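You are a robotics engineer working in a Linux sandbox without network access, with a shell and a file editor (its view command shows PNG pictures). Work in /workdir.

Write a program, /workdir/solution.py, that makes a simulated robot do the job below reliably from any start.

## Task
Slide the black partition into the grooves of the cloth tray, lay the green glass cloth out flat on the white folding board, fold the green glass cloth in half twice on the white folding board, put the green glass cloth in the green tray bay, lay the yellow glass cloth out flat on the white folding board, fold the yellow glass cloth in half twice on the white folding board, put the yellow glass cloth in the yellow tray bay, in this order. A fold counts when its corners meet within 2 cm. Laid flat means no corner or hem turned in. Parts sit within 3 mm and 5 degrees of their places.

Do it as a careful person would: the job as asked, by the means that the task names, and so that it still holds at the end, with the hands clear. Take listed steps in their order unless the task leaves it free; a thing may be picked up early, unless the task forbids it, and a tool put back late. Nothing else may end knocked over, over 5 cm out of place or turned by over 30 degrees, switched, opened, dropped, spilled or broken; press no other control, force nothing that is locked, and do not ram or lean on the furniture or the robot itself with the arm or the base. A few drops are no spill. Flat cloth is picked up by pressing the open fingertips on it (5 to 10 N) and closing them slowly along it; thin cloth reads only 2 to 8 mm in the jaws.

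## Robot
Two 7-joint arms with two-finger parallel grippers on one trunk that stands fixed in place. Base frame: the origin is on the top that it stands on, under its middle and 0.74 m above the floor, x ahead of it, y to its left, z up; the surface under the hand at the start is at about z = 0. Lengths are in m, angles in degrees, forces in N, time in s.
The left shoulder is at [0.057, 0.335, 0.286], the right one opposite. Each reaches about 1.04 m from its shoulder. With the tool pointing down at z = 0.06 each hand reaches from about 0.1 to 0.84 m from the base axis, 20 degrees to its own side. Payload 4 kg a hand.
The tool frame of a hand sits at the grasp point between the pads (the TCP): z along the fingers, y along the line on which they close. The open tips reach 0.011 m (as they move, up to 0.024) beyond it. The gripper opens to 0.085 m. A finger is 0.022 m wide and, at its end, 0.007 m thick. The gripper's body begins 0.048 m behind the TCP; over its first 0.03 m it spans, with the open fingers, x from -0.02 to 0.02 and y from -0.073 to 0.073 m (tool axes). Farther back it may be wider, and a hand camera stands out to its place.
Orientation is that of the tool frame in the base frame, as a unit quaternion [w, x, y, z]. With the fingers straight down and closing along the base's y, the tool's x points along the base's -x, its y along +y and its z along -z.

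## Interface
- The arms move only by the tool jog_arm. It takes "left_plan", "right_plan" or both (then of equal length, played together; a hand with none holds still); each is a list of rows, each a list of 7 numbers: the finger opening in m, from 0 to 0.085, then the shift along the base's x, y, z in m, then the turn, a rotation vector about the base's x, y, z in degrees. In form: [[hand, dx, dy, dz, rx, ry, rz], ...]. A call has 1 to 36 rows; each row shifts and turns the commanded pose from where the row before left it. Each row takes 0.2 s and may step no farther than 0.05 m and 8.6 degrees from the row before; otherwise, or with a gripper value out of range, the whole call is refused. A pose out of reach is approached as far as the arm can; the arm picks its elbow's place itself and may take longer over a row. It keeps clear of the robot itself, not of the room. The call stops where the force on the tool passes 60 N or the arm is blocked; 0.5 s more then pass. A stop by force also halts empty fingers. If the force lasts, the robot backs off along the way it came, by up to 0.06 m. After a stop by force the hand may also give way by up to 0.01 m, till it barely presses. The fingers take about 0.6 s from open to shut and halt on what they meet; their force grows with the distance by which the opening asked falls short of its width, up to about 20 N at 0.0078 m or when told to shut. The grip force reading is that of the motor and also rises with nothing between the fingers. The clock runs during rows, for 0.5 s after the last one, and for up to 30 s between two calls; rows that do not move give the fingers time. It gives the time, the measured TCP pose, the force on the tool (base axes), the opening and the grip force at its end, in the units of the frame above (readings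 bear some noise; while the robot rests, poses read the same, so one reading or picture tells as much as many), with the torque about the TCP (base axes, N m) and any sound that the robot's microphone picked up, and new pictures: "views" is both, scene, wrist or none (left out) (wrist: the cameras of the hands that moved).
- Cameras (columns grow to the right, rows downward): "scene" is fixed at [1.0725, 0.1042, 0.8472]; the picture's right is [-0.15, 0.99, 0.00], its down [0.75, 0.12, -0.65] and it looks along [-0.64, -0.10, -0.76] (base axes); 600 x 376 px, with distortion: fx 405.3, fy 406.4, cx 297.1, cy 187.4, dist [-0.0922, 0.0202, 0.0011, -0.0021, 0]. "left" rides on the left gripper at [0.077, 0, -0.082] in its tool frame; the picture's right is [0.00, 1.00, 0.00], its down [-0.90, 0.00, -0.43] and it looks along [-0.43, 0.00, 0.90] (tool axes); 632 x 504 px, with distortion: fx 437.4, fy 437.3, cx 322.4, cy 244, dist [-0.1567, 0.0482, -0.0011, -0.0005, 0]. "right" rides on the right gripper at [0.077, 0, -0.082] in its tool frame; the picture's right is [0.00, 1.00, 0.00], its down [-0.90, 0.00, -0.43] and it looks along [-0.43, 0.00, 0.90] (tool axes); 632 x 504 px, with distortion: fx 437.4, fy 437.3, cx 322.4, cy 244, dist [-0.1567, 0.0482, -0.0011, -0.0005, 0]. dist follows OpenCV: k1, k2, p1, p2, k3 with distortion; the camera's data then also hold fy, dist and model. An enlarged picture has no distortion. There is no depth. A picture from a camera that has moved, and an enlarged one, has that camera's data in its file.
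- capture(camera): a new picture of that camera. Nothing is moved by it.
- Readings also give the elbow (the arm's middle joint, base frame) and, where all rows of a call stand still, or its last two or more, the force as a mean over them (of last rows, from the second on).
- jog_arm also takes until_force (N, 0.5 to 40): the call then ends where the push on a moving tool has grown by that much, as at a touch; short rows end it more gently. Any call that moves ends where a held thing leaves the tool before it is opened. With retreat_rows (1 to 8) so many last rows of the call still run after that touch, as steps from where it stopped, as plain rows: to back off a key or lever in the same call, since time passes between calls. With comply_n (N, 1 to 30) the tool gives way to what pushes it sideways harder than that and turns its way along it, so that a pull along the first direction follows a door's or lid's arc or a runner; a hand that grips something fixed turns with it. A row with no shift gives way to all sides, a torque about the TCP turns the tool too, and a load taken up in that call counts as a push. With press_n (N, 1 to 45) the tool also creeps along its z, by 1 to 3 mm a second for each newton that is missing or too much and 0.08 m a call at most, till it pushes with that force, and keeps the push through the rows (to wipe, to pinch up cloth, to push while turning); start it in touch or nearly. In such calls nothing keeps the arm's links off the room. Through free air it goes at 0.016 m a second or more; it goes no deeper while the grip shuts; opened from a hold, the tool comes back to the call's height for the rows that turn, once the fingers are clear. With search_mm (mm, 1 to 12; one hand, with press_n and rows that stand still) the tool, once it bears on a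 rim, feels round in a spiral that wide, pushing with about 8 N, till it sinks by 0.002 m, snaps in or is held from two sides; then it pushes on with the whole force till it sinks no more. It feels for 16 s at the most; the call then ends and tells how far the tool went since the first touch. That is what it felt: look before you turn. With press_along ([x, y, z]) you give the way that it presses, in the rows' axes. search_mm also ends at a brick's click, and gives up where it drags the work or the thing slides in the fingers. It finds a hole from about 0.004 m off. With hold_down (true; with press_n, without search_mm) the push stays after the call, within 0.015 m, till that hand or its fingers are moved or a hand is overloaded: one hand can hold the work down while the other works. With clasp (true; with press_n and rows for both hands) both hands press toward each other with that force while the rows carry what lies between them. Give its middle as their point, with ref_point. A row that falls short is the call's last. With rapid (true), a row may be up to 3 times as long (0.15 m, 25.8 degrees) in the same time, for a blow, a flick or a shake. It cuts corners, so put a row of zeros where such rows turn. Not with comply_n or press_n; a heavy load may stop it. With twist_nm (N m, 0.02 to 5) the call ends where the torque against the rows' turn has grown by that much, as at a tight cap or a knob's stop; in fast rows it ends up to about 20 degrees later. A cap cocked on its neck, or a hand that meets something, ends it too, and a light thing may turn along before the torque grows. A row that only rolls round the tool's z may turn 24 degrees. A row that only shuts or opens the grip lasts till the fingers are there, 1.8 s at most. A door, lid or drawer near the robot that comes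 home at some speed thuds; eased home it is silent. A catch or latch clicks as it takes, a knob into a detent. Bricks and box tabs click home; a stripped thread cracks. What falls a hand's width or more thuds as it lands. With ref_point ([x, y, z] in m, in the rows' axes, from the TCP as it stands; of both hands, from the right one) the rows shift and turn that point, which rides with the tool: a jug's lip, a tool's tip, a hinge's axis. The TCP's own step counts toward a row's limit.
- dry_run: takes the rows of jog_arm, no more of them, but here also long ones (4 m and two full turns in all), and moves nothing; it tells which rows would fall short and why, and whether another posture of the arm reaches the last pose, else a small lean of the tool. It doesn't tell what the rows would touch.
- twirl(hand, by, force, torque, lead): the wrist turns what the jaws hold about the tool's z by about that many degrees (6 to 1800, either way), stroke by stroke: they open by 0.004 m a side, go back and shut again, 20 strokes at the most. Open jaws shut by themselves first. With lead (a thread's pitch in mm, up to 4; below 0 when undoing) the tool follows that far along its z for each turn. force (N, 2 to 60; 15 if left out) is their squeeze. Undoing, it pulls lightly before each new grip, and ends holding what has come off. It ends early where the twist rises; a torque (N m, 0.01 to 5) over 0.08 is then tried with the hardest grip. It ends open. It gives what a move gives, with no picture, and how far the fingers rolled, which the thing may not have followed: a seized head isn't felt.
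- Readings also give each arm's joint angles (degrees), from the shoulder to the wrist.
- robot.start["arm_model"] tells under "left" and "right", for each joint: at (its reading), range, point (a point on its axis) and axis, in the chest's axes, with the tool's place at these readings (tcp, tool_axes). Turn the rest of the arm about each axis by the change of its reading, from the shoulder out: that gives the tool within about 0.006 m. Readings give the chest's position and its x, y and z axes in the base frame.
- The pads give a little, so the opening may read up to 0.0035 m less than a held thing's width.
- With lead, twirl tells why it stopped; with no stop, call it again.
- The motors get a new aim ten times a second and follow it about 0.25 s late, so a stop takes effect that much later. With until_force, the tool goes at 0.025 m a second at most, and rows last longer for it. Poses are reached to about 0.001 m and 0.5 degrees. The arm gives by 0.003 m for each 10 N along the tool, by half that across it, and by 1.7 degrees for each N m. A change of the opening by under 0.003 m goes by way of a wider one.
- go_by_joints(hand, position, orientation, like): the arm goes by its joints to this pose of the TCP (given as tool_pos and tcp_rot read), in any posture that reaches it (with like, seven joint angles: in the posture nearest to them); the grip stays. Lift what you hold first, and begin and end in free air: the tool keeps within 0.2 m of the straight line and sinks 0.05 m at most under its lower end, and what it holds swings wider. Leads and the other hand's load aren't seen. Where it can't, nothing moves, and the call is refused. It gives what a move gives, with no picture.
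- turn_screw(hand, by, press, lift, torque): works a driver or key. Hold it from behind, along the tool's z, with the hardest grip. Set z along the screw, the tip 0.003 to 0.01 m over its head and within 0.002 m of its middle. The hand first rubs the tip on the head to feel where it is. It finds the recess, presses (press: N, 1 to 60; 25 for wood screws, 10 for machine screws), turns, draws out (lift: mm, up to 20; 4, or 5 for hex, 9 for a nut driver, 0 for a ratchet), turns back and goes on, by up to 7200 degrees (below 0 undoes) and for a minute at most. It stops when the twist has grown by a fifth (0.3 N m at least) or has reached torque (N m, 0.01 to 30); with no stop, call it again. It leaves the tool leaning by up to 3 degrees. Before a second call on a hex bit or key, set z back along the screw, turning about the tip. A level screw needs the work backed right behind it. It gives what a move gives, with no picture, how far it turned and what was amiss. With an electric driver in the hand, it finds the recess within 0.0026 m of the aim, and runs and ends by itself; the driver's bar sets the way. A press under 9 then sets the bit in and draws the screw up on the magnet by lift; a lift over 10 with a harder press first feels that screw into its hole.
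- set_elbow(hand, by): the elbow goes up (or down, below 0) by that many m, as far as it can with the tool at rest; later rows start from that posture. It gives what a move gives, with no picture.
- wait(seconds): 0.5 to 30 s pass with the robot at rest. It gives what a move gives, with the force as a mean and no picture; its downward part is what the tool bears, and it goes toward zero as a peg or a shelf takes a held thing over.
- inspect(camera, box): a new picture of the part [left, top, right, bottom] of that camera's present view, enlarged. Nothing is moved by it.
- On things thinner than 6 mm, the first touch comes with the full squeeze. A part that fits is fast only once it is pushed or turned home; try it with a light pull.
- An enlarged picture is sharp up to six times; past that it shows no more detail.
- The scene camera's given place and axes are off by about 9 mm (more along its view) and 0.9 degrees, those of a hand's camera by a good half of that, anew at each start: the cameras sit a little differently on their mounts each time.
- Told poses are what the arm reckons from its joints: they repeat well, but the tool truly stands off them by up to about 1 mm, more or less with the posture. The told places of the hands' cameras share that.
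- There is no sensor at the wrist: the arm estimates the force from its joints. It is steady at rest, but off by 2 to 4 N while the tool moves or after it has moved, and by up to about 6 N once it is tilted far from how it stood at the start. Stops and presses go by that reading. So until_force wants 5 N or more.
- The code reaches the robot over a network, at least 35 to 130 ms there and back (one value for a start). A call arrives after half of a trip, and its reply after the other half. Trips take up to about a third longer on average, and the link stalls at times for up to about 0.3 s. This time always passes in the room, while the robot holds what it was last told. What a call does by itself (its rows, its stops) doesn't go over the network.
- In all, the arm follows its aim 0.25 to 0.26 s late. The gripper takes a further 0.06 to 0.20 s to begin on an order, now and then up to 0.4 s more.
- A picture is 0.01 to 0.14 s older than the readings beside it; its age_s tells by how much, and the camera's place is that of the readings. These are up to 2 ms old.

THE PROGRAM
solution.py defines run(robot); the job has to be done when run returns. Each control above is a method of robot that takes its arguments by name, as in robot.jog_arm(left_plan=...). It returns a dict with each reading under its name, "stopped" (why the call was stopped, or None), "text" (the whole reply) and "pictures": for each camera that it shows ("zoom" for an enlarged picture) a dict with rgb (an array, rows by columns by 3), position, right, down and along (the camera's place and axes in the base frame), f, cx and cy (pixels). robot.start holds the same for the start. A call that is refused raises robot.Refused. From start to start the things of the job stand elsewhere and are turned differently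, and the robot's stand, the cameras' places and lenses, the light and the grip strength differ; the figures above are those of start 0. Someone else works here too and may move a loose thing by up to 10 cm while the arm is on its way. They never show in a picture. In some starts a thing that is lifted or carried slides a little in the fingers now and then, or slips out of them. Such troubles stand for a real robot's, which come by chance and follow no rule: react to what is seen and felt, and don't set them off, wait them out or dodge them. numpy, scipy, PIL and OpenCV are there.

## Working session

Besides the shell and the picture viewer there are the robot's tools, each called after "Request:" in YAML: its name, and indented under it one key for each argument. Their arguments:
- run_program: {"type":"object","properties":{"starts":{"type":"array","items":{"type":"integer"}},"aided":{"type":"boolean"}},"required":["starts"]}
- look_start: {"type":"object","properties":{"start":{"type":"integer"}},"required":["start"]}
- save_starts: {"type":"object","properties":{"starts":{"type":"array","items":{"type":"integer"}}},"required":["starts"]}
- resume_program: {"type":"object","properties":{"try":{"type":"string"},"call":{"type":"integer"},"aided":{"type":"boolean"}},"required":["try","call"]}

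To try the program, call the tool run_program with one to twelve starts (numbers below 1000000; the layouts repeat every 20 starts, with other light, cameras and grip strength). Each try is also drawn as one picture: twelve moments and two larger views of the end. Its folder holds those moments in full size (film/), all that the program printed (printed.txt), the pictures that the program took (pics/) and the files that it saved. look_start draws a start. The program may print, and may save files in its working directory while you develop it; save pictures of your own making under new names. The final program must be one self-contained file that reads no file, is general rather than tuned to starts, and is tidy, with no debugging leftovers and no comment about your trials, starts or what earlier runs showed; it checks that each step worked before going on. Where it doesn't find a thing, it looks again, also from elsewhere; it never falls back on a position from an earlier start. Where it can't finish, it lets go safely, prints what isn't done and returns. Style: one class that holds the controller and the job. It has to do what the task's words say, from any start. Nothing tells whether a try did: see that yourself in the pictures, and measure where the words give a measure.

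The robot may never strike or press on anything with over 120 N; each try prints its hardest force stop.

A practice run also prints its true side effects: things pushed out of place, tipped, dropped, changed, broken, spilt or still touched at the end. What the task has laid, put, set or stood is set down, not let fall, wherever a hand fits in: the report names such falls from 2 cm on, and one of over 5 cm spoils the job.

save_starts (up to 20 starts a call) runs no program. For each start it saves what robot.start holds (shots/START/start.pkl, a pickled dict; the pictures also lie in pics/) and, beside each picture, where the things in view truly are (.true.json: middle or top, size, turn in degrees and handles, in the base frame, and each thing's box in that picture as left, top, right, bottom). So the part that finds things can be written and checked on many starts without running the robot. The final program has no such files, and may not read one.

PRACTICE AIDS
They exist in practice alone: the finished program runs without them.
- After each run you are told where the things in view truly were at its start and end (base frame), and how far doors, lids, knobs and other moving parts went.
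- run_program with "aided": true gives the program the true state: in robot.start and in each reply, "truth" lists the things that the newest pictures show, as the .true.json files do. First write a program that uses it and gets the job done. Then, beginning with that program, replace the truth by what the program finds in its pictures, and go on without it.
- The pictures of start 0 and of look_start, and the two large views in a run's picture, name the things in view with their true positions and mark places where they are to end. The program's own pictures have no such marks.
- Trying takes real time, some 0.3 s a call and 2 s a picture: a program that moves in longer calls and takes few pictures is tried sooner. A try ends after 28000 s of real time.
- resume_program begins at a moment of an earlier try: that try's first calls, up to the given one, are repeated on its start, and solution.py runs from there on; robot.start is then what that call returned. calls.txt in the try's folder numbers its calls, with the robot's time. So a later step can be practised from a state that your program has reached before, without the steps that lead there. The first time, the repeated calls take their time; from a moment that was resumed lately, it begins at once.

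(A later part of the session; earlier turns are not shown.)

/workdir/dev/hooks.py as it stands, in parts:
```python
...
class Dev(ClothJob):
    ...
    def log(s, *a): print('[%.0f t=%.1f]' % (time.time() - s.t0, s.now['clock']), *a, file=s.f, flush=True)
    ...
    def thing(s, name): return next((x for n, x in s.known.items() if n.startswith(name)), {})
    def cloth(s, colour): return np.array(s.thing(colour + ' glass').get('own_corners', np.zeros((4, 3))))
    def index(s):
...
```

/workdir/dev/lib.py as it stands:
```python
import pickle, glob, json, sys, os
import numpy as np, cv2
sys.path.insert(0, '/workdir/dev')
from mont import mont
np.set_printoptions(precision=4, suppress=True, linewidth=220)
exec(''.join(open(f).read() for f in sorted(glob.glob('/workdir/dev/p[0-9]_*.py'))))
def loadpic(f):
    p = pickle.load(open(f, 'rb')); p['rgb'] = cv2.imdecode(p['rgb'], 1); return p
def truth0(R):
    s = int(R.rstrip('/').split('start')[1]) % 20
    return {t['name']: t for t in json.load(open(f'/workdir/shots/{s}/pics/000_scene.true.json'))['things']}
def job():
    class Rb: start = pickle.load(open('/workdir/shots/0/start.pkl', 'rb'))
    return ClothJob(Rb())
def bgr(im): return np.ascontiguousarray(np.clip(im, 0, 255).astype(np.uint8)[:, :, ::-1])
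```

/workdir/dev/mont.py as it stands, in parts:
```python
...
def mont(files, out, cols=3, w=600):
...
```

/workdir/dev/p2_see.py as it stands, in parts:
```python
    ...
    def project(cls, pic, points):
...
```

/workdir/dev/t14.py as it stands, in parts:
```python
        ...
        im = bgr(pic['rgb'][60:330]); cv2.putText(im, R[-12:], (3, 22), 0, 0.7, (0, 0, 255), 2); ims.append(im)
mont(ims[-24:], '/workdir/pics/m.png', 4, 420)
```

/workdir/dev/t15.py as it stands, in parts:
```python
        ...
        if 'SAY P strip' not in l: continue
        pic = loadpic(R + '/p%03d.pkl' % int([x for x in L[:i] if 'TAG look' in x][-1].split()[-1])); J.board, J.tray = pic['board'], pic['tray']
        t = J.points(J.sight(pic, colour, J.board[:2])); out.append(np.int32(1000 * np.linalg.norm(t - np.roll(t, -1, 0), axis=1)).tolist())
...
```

```bash
cd /workdir/dev; ls /workdir/runs | sed 's/_start.*//' | uniq -c | awk '$1>3' | tail -8; for r in 033 035 038 043 046 048 054; do echo "$r: pinch $(cat /workdir/runs/${r}_start*/log.txt 2>/dev/null | grep -c 'SAY pinch') miss $(cat /workdir/runs/${r}_start*/log.txt 2>/dev/null| grep -c 'SAY MISS')"; done; for f in p5_clothmove.py p6_flat.py p7_fold.py; do diff old048/$f $f; done
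```

```text
      4 012
      6 013
     12 033
      9 034
     12 035
     12 038
     12 048
     12 054
033: pinch 0 miss 0
035: pinch 94 miss 28
038: pinch 89 miss 8
043: pinch 3 miss 0
046: pinch 2 miss 0
048: pinch 211 miss 39
054: pinch 258 miss 62
23c23
<         """For hands at these places, the leans that keep their wrists and cameras apart."""
---
>         """For hands at these places, the leans that keep their wrists and cameras apart; of two close ones the left stays upright."""
25c25,26
<         return {h: self.unit(middle - place) * np.clip(320 * (0.1 - np.linalg.norm(middle - place)), 0, 16) for h, place in places.items()}
---
>         half = max(np.linalg.norm(middle - place) for place in places.values())
>         return {h: self.unit(middle - place) * np.clip(320 * (0.1 - half), 0, 18) * (1 - SIDE[h] * (half < 0.06)) for h, place in places.items()}
45,51c46,47
<     def press(self, drifts, openings, force=6.0, turn=0.0):
<         """Presses the fingertips down, then takes the jaws through these openings while each hand drifts and turns so far."""
<         rows = len(openings)
<         self.jog({h: [[self.grip[h]] + [0] * 6] * 4 + [[width, *np.divide(drift, rows), 0, 0, 0, turn / rows] for width in openings]
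<                   for h, drift in drifts.items()}, press_n=force)
<         for h in drifts:
<             self.grip[h], self.pressed[h] = openings[-1], force
---
>     def press(self, drifts, rows, force=6.0, opening=None, turn=0.0):
>         """Presses the fingertips down; then, over so many rows, each hand drifts and turns so far and the jaws go to this opening.
53,54c49,62
<     def pinch(self, spots, seen, opening=BITE, gathered=0.016, rows=2, force=6.0):
<         """Pinches cloth up: gathers it to a ridge of this width while pressing, eases off, and shuts on the ridge."""
---
>         Closing jaws start slowly, which gives flat cloth the time to buckle."""
>         plans = {}
>         for h, drift in drifts.items():
>             change = 0.0 if opening is None else opening - self.grip[h]
>             gone = np.linspace(0, 1, rows + 1) ** (1.35 if change < 0 else 1)
>             plans[h] = [[self.grip[h]] + [0] * 6] * 4 + [[self.grip[h] + change * share, *np.multiply(drift, step), 0, 0, 0, turn * step]
>                                                          for share, step in zip(gone[1:], np.diff(gone))]
>             self.grip[h], self.pressed[h] = max(self.grip[h] + change, 0.0), force
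>         self.jog(plans, press_n=force)
> 
>     def pinch(self, spots, seen, opening=BITE, gathered=0.016, rows=5, force=7.5, lead=0.0):
>         """Pinches cloth up: gathers it to a ridge of this width while pressing, eases off, and shuts on the ridge.
> 
>         With lead, the right hand first gathers so much alone, which raises all layers under the left one."""
57c65,67
<         self.press({h: spot.stay * (opening - gathered) / 2 for h, spot in spots.items()}, np.linspace(opening, gathered, rows + 1)[1:], force)
---
>         if lead:
>             self.press({"right": np.zeros(2)}, 4, force, opening - lead)
>         self.press({h: spot.stay * (opening - gathered) / 2 for h, spot in spots.items()}, rows, force, gathered)
63c73,75
<         return all(self.now[h + "_opening"] > 0.00155 for h in spots)
---
>         caught = all(self.now[h + "_opening"] > 0.00155 for h in spots)
>         self.misses = 0 if caught else self.misses + 1
>         return caught
84c96
<         self.press({h: -inward[h] * (opening / 2 + 0.023) for h in hands}, np.linspace(0, opening, 5)[1:])
---
>         self.press({h: -inward[h] * (opening / 2 + 0.023) for h in hands}, 4, opening=opening)
93,94c105,110
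<         leans = self.splay(places)
<         return {h: self.by_tips(h, np.append(places[h], z), self.where(h)[3] + turn, leans[h] + tilt) for h in hands}
---
>         tilting, poses = Rotation.from_rotvec([tilt[1], -tilt[0], 0], degrees=True), {}
>         for h, lean in self.splay(places).items():
>             pose = self.pose((0, 0, 0), self.where(h)[3] + turn, lean)
>             pose = self.as_pose(pose[:3], tilting * self.attitude(pose), pose[3])
>             poses[h] = self.by_tips(h, np.append(places[h], z), pose[3], pose[4:])
>         return poses
4c4,5
<         """A pinch along a corner's diagonal, with both fingers on the cloth; a little askew where the hand then reaches better."""
---
>         """A pinch along a corner's diagonal: farther in after a miss, and a little askew where the hand then reaches better."""
>         outer = corner.tip + (0.018 + 0.006 * (self.misses % 3)) * corner.inward
6c7
<         spots = {skew: self.spot(hand, corner.tip + 0.018 * corner.inward + BITE / 2 * way, way, then=then) for skew, way in ways.items()}
---
>         spots = {skew: self.spot(hand, outer + BITE / 2 * way, way, then=then) for skew, way in ways.items()}
168c169
<             self.press({h: self.at(self.board, x, SIDE[h] * 0.1135) - spot.place for h, spot in spots.items()}, [0.0] * 8, 5)
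---
>             self.press({h: self.at(self.board, x, SIDE[h] * 0.1135) - spot.place for h, spot in spots.items()}, 8, 5)
15a16,23
>     def pull_apart(self, seen, ends, by, opening=0.0):
>         """Presses on the cloth just inside these two places of its outline, the left one first, and draws each out so far."""
>         way = self.unit(ends[0] - ends[1])
>         spots = {h: SimpleNamespace(place=end - SIDE[h] * 0.035 * way, yaw=SIDE[h] * 90) for h, end in zip(HANDS, ends)}
>         if self.land(spots, opening, seen):
>             self.press({h: SIDE[h] * way * by for h in HANDS}, 2 + int(by / 0.005), 10)
>             self.lift(HANDS, 0.04)
> 
19,28c27,31
<         ends, other = sorted(([1, 3], [2, 0]), key=lambda ends: np.linalg.norm(np.subtract(*tips[ends])))
<         short_by = np.linalg.norm(np.subtract(*tips[other])) - np.linalg.norm(np.subtract(*tips[ends]))
<         way = self.unit(np.subtract(*tips[ends]))
<         spots = {h: SimpleNamespace(place=tips[k] - SIDE[h] * 0.035 * way, yaw=SIDE[h] * 90) for h, k in zip(HANDS, ends)}
<         if short_by < 0.007:
<             return False
<         if self.land(spots, 0.0, seen):
<             self.press({h: SIDE[h] * way * min(short_by, 0.018) for h in HANDS}, [0.0] * 4, 10)
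<             self.lift(HANDS, 0.04)
<         return True
---
>         short, long = sorted((tips[[1, 3]], tips[[2, 0]]), key=lambda ends: np.linalg.norm(ends[0] - ends[1]))
>         short_by = np.linalg.norm(long[0] - long[1]) - np.linalg.norm(short[0] - short[1])
>         if short_by > 0.007:
>             self.pull_apart(seen, short, min(0.0045 + short_by / 2, 0.018))
>         return short_by > 0.007
35c38
<         self.press({"left": self.at(self.board, *place) - spot.place}, [0.08] * 14, 5, turn)
---
>         self.press({"left": self.at(self.board, *place) - spot.place}, 14, 5, turn=turn)
39c42
<     def lift_ridge(self, seen, line, yaws, inset, bite, gathered):
---
>     def lift_ridge(self, seen, line, yaws, inset, **pinching):
45c48
<         return self.pinch(spots, seen, bite, gathered, 5, 9.0) and self.lift(HANDS, 0.03, rest=1)
---
>         return self.pinch(spots, seen, **pinching) and self.lift(HANDS, 0.03, rest=1)
65c68
<         """Doubles the flat cloth, unless the ridge turns out to be off its middle."""
---
>         """Pinches a ridge across the middle of the flat cloth and, if its corners are then going to meet, doubles it."""
69,70c72,73
<         return (self.lift_ridge(seen, line, (0, -180), 0.011, BITE, 0.006)
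<                 and max(abs(self.mismatch(h, seen.colour, SIDE[h] * self.way(line[2]))[0]) for h in HANDS) < 0.015
---
>         return (self.lift_ridge(seen, line, (0, -180), 0.011, gathered=0.006, force=9)
>                 and all(self.will_meet(h, seen.colour, SIDE[h] * self.way(line[2]), 0.013) for h in HANDS)
73,74c76,77
<     def fold_twice(self, seen):
<         """Doubles the doubled cloth, unless the ridge turns out to be off its middle; one that lies astray is only set straight."""
---
>     def fold_twice(self, seen, leeway):
>         """Doubles the doubled cloth in the same way; one that is rucked up or lies astray is only set straight."""
76a80,84
>         ends = np.array([tips[1:3].mean(0), tips[[0, 3]].mean(0)])
>         slack = CLOTH - np.linalg.norm(tips[[0, 2]] - tips[[1, 3]], axis=1).min()
>         if slack > leeway:
>             self.pull_apart(seen, ends, slack / 2 + 0.006, 0.08)
>             return False
80,82c88,89
<         return (self.lift_ridge(seen, line, (180, -180), 0.018, 0.058, 0.008)
<                 and np.linalg.norm(self.mismatch("left", seen.colour, self.way(line[2]))) < 0.028
<                 and self.lay_doubled(-0.06, 40))
---
>         return (self.lift_ridge(seen, line, (180, -180), 0.023, opening=0.058, gathered=0.009, force=12, lead=0.02)
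>                 and self.will_meet("left", seen.colour, self.way(line[2]), 0.014, 0.202) and self.lay_doubled(-0.06, 40))
92,93c99,102
<         for _ in range(4):
<             if not self.has_shape(seen, (0.5, 1), 0.03):
---
>         if not self.has_shape(seen, (0.53, 0.95), (0.022, 0.04)):
>             return None
>         for go in range(7):
>             if not (0.36 < seen.cover < 0.56 and self.square(seen)[2].max() > 0.21):
95c104
<             folded = self.fold_twice(seen)
---
>             folded = self.fold_twice(seen, 0.005 + 0.0012 * go)
117c126
<         """Takes the folded cloth at its spine, which faces the tray, and draws it over the wall into its bay.
---
>         """Pinches a pleat in the folded cloth's spine, which faces the tray, and draws the cloth over the wall into its bay.
122,123c131,132
<         spot = self.spot("left", tips[1:3].mean(0) + self.scoop[0] * inward, inward)
<         if not (self.pinch({"left": spot}, seen, 0.06, *self.scoop[1:]) and self.now["left_opening"] > 0.0031):
---
>         spot = self.spot("left", tips[1:3].mean(0) + 0.016 * inward, self.way(self.heading(inward) + 90), stay=False)
>         if not (self.pinch({"left": spot}, seen, opening=0.046, gathered=0.014, force=12) and self.now["left_opening"] > 0.0031):
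129,130c138,139
<         path = ((-0.17, 0.045, 5), (-0.135, 0.06, 15), (-0.05, 0.058, 25), (0.02, 0.035, 25), (0.052, 0.016, 15))
<         self.carry([self.together(["left"], self.at(bay, 0, y), z, turn, -tilt * self.way(bay[2] + 90)) for y, z, tilt in path], step=0.02)
---
>         path = ((-0.17, 0.04), (-0.135, 0.058), (-0.05, 0.058), (0.02, 0.035), (0.072, 0.022), (0.066, 0.01))
>         self.carry([self.together(["left"], self.at(bay, 0, y), z, turn) for y, z in path], step=0.02)
132c141
<         self.slip_off(["left"])
---
>         self.spread_pleat()
134a144,149
>     def spread_pleat(self):
>         """Presses the pleat down and opens the fingers, which draws it flat again."""
>         self.press({"left": np.zeros(2)}, 4, 5, self.load["left"].opening)
>         self.load["left"] = None
>         self.lift(["left"], 0.08)
> 
148c163
<             self.press({"left": 0.03 * self.way(bay[2] + 90)}, [0.06] * 4)
---
>             self.press({"left": 0.03 * self.way(bay[2] + 90)}, 4)
```

```bash
cd /workdir/dev; for d in /workdir/runs/048_start*; do echo -n "== ${d##*start}: "; grep " SAY " $d/log.txt | awk '{t=$2; sub(/t=/,"",t); sub(/\]/,"",t); $1="";$2=int(t); print}' | sed 's/ SAY//' | grep -E "partition|diag|fold1|fold2|mis |round|bay|MISS|pull|HOOK|ERROR" | grep -v " P " | sed -E 's/\[\[.*//; s/  */ /g; s/partition (True|False).*/part \1/' | cut -c1-48 | tr '\n' ';'; echo; done
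```

```text
== 129:  117 part True; 279 MISS l0.0; 372 MISS r0.0; 539 diag -8.1; 565 mis l [9. 0.1]; 565 mis r [ 0.4 -1.3]; 580 fold1 [145 286] ; 602 mis l [ 5.1 -3. ]; 682 MISS l52.0;
== 200:  113 part True; 268 diag -21.6; 292 mis l [1.4 3.7]; 292 mis r [4.5 0.9]; 305 fold1 [149 283] ; 322 mis l [-1.6 6.6]; 432 MISS l0.0 r2.4; 488 MISS l0.0 r2.4; 791 diag -8.9;
== 201:  98 part True; 366 diag -5.8; 379 mis l [10.7 5.2]; 379 mis r [-1.3 1.5]; 398 fold1 [145 286] ; 413 mis l [1.3 8.6]; 605 diag 6.5; 616 mis l [-4.4 -4.5]; 616 mis r [ 0.3 -0.3]; 635 fold1 [146 289] ; 656 mis l [ 1.7 -3.6]; 679 fold2 [145 146] max 17 ; 695 round [139 149] max 17 ; 714 bay max 18 ; 789 MISS l2.4 r0.0;
== 202:  101 part True; 414 diag 7.6; 438 mis l [-4.8 -1.4]; 438 mis r [ 4.7 -0.7]; 451 fold1 [145 290] ; 471 mis l [-0.8 -3.9]; 497 fold2 [152 165] max 24 ; 512 round [152 161] max 24 ; 537 bay max 9 ; 735 diag -0.6; 747 mis l [-1.5 -0.7]; 747 mis r [ 1.4 -0.4]; 761 fold1 [140 282] ; 777 mis l [ 0.9 -9.4]; 802 fold2 [138 142] max 25 ;
== 203:  140 part False; 230 part False; 301 part True; 450 diag 4.9; 463 mis l [-11.9 -2.2]; 463 mis r [3.9 2.1]; 480 fold1 [145 287] ; 480 MISS l85.1 r22.4; 482 fold1 [145 286] ; 482 MISS l85.1 r22.4; 483 fold1 [145 287] ; 483 MISS l85.1 r22.4; 485 fold1 [145 287] ; 485 MISS l85.1 r22.4;
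== 204:  104 part True; 226 diag -2.6; 242 mis l [ 6.4 -5.3]; 242 mis r [36.7 9. ]; 287 diag -5.5; 300 mis l [4.4 6.5]; 300 mis r [-1.3 -0.7]; 315 fold1 [144 287] ; 337 mis l [-7.2 5.2]; 501 diag 7.2; 527 mis l [ 7. -0.8]; 527 mis r [-4.2 -3. ]; 546 fold1 [143 293] ; 568 mis l [ 0.2 -7.2]; 589 fold2 [143 148] max 16 ; 606 round [144 146] max 16 ; 626 round [146 152] max 26 ; 647 round [151 166] max 49 ; 671 round [151 166] max 51 ; 691 round [151 172] max 62 ;
== 205:  102 part True; 223 MISS r1.2; 337 diag 6.9; 349 mis l [-21.4 -10.9]; 349 mis r [-2.5 4.6]; 398 diag 4.9; 411 mis l [ 1.1 -5.3]; 411 mis r [-1.1 -4.1]; 425 fold1 [143 287] ; 439 mis l [-0.6 -4. ]; 481 fold2 [143 148] max 13 ; 496 round [141 148] max 14 ; 517 bay max 26 ; 731 MISS l4.3 r0.0; 783 MISS l3.2 r0.0;
== 206:  105 part True; 255 MISS l2.4 r1.3; 277 MISS l2.4 r1.3; 298 MISS l0.0 r9.7; 322 MISS l0.0 r3.2; 347 MISS l2.4 r0.0; 476 MISS l2.4 r0.0; 501 MISS l2.8 r1.3; 562 MISS r1.3; 582 MISS r1.3; 751 MISS l0.0 r2.4; 773 MISS l1.5 r2.0; 795 MISS l0.0 r2.0;
== 207:  161 part True; 255 diag -10.1; 277 mis l [ 2.6 -5.6]; 277 mis r [27.5 -3.5]; 327 diag -2.5; 339 mis l [ 3.7 -0.8]; 339 mis r [23.9 -2.6]; 389 diag -9.2; 417 mis l [ 7.3 -0. ]; 417 mis r [ 2.4 -3.3]; 434 fold1 [146 286] ; 455 mis l [ 1.4 -14.4]; 704 diag -1.4; 716 mis l [-6.8 1.9]; 716 mis r [-0.1 -0.9]; 731 fold1 [144 288] ; 748 mis l [-5.5 -0.6]; 773 fold2 [141 149] max 19 ; 788 round [141 144] max 20 ;
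== 208:  95 part True; 135 MISS l0.0; 205 MISS l0.0; 229 MISS l3.9 r0.7; 253 MISS l0.0 r2.3; 277 MISS l1.2 r3.7; 419 diag 1.3; 431 mis l [-8.8 -0.4]; 431 mis r [2.8 1.2]; 445 fold1 [145 287] ; 468 mis l [-6.5 -9.3]; 713 diag -10.9; 737 mis l [-2.8 -3.1]; 737 mis r [ 4.5 -0.5]; 751 fold1 [148 284] ; 773 mis l [-5.4 -7.7]; 798 fold2 [144 149] max 23 ;
== 211:  102 part True; 192 diag -5.2; 205 mis l [-2.3 -1.7]; 205 mis r [7.3 0.6]; 221 fold1 [144 287] ; 237 mis l [-3.2 -1.5]; 263 fold2 [144 147] max 15 ; 279 round [146 147] max 13 ; 305 bay max 57 ; 503 MISS l2.4 r1.2; 528 MISS l2.8 r1.2; 551 diag -9.8; 576 mis l [-2.4 -3.6]; 576 mis r [4.3 3.3]; 591 fold1 [146 281] ; 607 mis l [ 2.3 22.3]; 644 fold2 [142 150] max 23 ; 660 round [147 148] max 23 ; 686 bay max 29 ;
== 216:  114 part True; 183 MISS l0.7; 299 MISS l0.0; 327 MISS l1.0 r2.4; 350 MISS l3.5 r0.0; 378 MISS l0.0 r2.1; 398 MISS l0.0 r2.1; 650 MISS l2.4 r1.0; 721 diag 21.8; 745 mis l [-4.6 1.3]; 745 mis r [-6.8 1.9]; 761 fold1 [147 285] ; 780 mis l [-10. 1.7];
```

```bash
cd /workdir/dev; for s in 313 314 316 317 320 321 322 323; do echo "== $s"; grep " SAY " /workdir/runs/054_start$s/log.txt | awk '{t=$2; sub(/t=/,"",t); sub(/\]/,"",t); $1="";$2=int(t); print}' | sed 's/ SAY//' | awk '/ P fold2 /{on=1} on{print} /on wall/{on=0} / diag /{on=0}' | grep -E "fold2 \[|round \[|pinch l[0-9.]*$|MISS|scooped|P laid|bay max|P bay" | head -14 | cut -c1-150; done
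```

```text
== 313
 615 round [144 149] max 15 [[-2, -2, -5], [-3, -4, -2], [5, -5, 3], [0, 10, 4]]
 629 pinch l2.0
 637 round [147 148] max 17 [[-3, 1, -5], [-3, -5, -3], [4, -6, 3], [2, 10, 3]]
 656 pinch l2.3
 663 round [147 149] max 18 [[-3, 1, -4], [-3, -6, -2], [2, 11, 3], [4, -7, 5]]
 678 pinch l2.0
 685 round [146 149] max 18 [[-4, 2, -5], [-3, -6, -3], [5, -7, 3], [2, 10, 3]]
 704 pinch l2.3
 711 round [146 149] max 17 [[-5, 3, -5], [-3, -6, -3], [4, -6, 3], [2, 9, 3]]
 730 pinch l2.0
 755 pinch l2.0
 815 pinch l2.0
 853 pinch l2.9
 908 pinch l4.0
== 314
 742 round [142 150] max 23 [[4, -5, -3], [4, 15, -3], [-1, -7, -1], [-5, -2, 6]]
 761 pinch l2.3
 769 round [142 154] max 23 [[2, -7, -3], [3, 14, -3], [-2, -8, -1], [-4, 2, 6]]
 784 pinch l2.3
 791 round [141 159] max 31 [[2, -12, -3], [5, 19, -3], [-2, -10, -1], [-4, 1, 8]]
 809 pinch l2.7
 817 round [144 151] max 31 [[1, -14, -3], [7, 16, -3], [-4, -8, -1], [-4, 5, 7]]
 836 pinch l2.7
 843 round [145 151] max 34 [[-1, -15, -3], [10, 17, -3], [-5, -8, -1], [-4, 6, 6]]
 862 pinch l2.3
 886 pinch l3.6
 941 pinch l2.7
 995 pinch l2.7
 1025 MISS l0.0
== 316
 744 round [142 145] max 13 [[-2, 8, -3], [3, -4, 0], [-6, -4, 1], [4, 0, 3]]
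 765 pinch l3.2
 765 P scooped 0:(153 -9 10) 1:(136 -24 9) 2:(145 -23 8) 3:(141 -9 6) | l(80 86 25)o3.2
 769 P laid 0:(151 276 5) 1:(126 257 8) 2:(135 258 6) 3:(134 279 5) | l(79 376 10)o3.2
 776 P bay 0:(149 263 9) 1:(123 248 8) 2:(131 250 8) 3:(132 270 5) | l(83 209 207)o85.3
 776 bay max 30 [[-2, 12, -2], [-11, -10, 1], [-3, -8, 1], [15, 5, 1]]
== 317
 465 round [151 152] max 31 [[15, 11, -1], [-3, 5, -1], [-5, -8, 1], [-8, -8, 2]]
 484 pinch l2.1
 496 round [150 156] max 43 [[24, 12, -1], [-2, 3, -1], [-7, -8, 0], [-14, -7, 2]]
 516 pinch l2.1
 535 pinch l2.1
 607 pinch l2.7
 733 pinch l2.3
 868 MISS l2.3 r0.0
 952 MISS l2.3 r0.0
 978 MISS l0.0 r4.0
== 320
 859 round [140 158] max 38 [[9, 6, -5], [16, 3, -2], [-21, -4, 1], [-3, -5, 5]]
 874 pinch l2.0
 882 round [142 158] max 33 [[7, 4, -5], [14, 1, -3], [-18, 1, 2], [-3, -5, 5]]
 896 pinch l2.4
 904 round [144 157] max 27 [[5, 7, -5], [13, -1, -1], [-13, 4, 2], [-4, -9, 3]]
 923 pinch l2.4
 949 pinch l2.4
== 321
 701 round [147 154] max 21 [[-1, 1, 0], [-6, -5, 0], [-1, -8, 1], [8, 11, 1]]
 716 pinch l2.0
 728 round [149 153] max 55 [[-4, -8, -1], [15, 34, -1], [-9, -16, 1], [-2, -10, 2]]
 747 pinch l4.0
 747 P scooped 0:(145 -6 6) 1:(142 -16 8) 2:(149 -12 8) 3:(153 39 6) | l(74 86 26)o4.0
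 751 P laid 0:(141 276 5) 1:(129 263 5) 2:(138 256 5) 3:(151 310 5) | l(81 376 10)o4.0
 758 P bay 0:(141 267 6) 1:(128 255 5) 2:(136 246 5) 3:(157 293 5) | l(83 211 208)o85.2
 758 bay max 51 [[-12, -10, 0], [-4, -19, 0], [16, 28, 0], [1, 2, 1]]
== 322
 385 round [140 152] max 21 [[-1, 6, -3], [0, -6, -1], [0, -11, 1], [1, 10, 2]]
 401 pinch l2.1
 412 round [141 157] max 26 [[-2, 13, -2], [1, -8, -1], [2, -13, 1], [-1, 9, 3]]
 432 pinch l2.3
 440 round [141 160] max 30 [[2, -8, -2], [-4, 14, -2], [3, -15, 1], [-2, 10, 4]]
 460 pinch l2.3
 468 round [141 163] max 31 [[3, -10, -2], [-4, 13, -2], [5, -16, 1], [-3, 14, 4]]
 482 pinch l2.1
 491 round [139 164] max 31 [[5, -8, -3], [-6, 13, -3], [9, -14, 1], [-10, 10, 6]]
 505 pinch l3.2
 505 P scooped 0:(214 26 1) 1:(211 32 1) 2:(193 52 1) 3:(189 48 10) | l(85 95 23)o3.2
 510 P laid 0:(169 255 7) 1:(164 259 5) 2:(169 295 5) 3:(152 288 11) | l(79 375 10)o3.2
 517 P bay 0:(167 242 7) 1:(164 247 5) 2:(171 283 5) 3:(155 276 11) | l(83 210 206)o85.1
 517 bay max 41 [[0, -15, -2], [7, 21, -2], [3, -20, 0], [-9, 14, 4]]
== 323
 855 round [152 162] max 29 [[-4, -7, -3], [-4, 16, -3], [-4, -12, 3], [11, 2, 4]]
 873 pinch l2.3
 881 round [157 158] max 44 [[-7, -13, -2], [-6, 10, -2], [19, 18, -2], [-7, -16, 6]]
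 896 pinch l2.1
 908 round [155 158] max 41 [[-7, -12, -3], [-4, 10, -3], [19, 16, 2], [-7, -16, 5]]
 927 pinch l2.3
 934 round [156 156] max 40 [[-8, -11, -4], [-5, 10, -4], [19, 16, 4], [-8, -14, 5]]
 953 pinch l2.1
 961 round [152 157] max 41 [[-7, -11, -3], [-3, 10, -3], [19, 16, 2], [-8, -15, 5]]
 975 pinch l6.5
 975 P scooped 0:(125 -25 6) 1:(120 -5 6) 2:(156 4 6) 3:(131 -29 11) | l(101 101 24)o6.5
 979 P laid 0:(132 260 5) 1:(146 290 5) 2:(155 288 14) 3:(147 258 7) | l(79 376 11)o6.0
 986 P bay 0:(124 252 5) 1:(139 283 5) 2:(147 275 15) 3:(139 248 8) | l(83 210 207)o84.8
 986 bay max 35 [[-13, -13, -3], [2, 19, -3], [2, -17, 0], [10, 11, 7]]
```

```bash
cd /workdir/dev; cat > t16.py <<'EOF'
from lib import *
import sys
J = job(); ims = []
for R in sorted(glob.glob('/workdir/runs/054_start*')):
    for l in open(R + '/log.txt'):
        if ' TAG ' + sys.argv[1] not in l: continue
        p = loadpic(R + '/p%03d.pkl' % int(l.split()[-1])); im = bgr(p['rgb'])
        cs = [np.array(t['own_corners']) for t in p['truth'] or [] if 'own_corners' in t]
        for c in cs:
            d = np.linalg.norm(c[:, None] - c[None], axis=2).max()
            if d > 0.08: continue
            for k, q in enumerate(c[np.argsort(c[:, 2])]):
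                u = J.project(p, q); cv2.circle(im, tuple(int(v) for v in u), 4, (255, 0, 255), 1); cv2.putText(im, str(k), (int(u[0]) + 6, int(u[1])), 0, 0.6, (255, 0, 255), 1)
            cv2.putText(im, '%s %.0f' % (R[-3:], d * 1000), (3, 25), 0, 0.9, (0, 0, 255), 2)
        ims.append(im)
mont(ims[:12], '/workdir/pics/m.png', 4, 450)
EOF
python3 t16.py zoomfold2; grep -n "scoop\|inward, self.way" old050/p7_fold.py | head
```

```text
122:        spot = self.spot("left", tips[1:3].mean(0) + self.scoop[0] * inward, self.way(self.heading(inward) + 90), stay=False)
123:        if not (self.pinch({"left": spot}, seen, *self.scoop[1:]) and self.now["left_opening"] > 0.0031):
```

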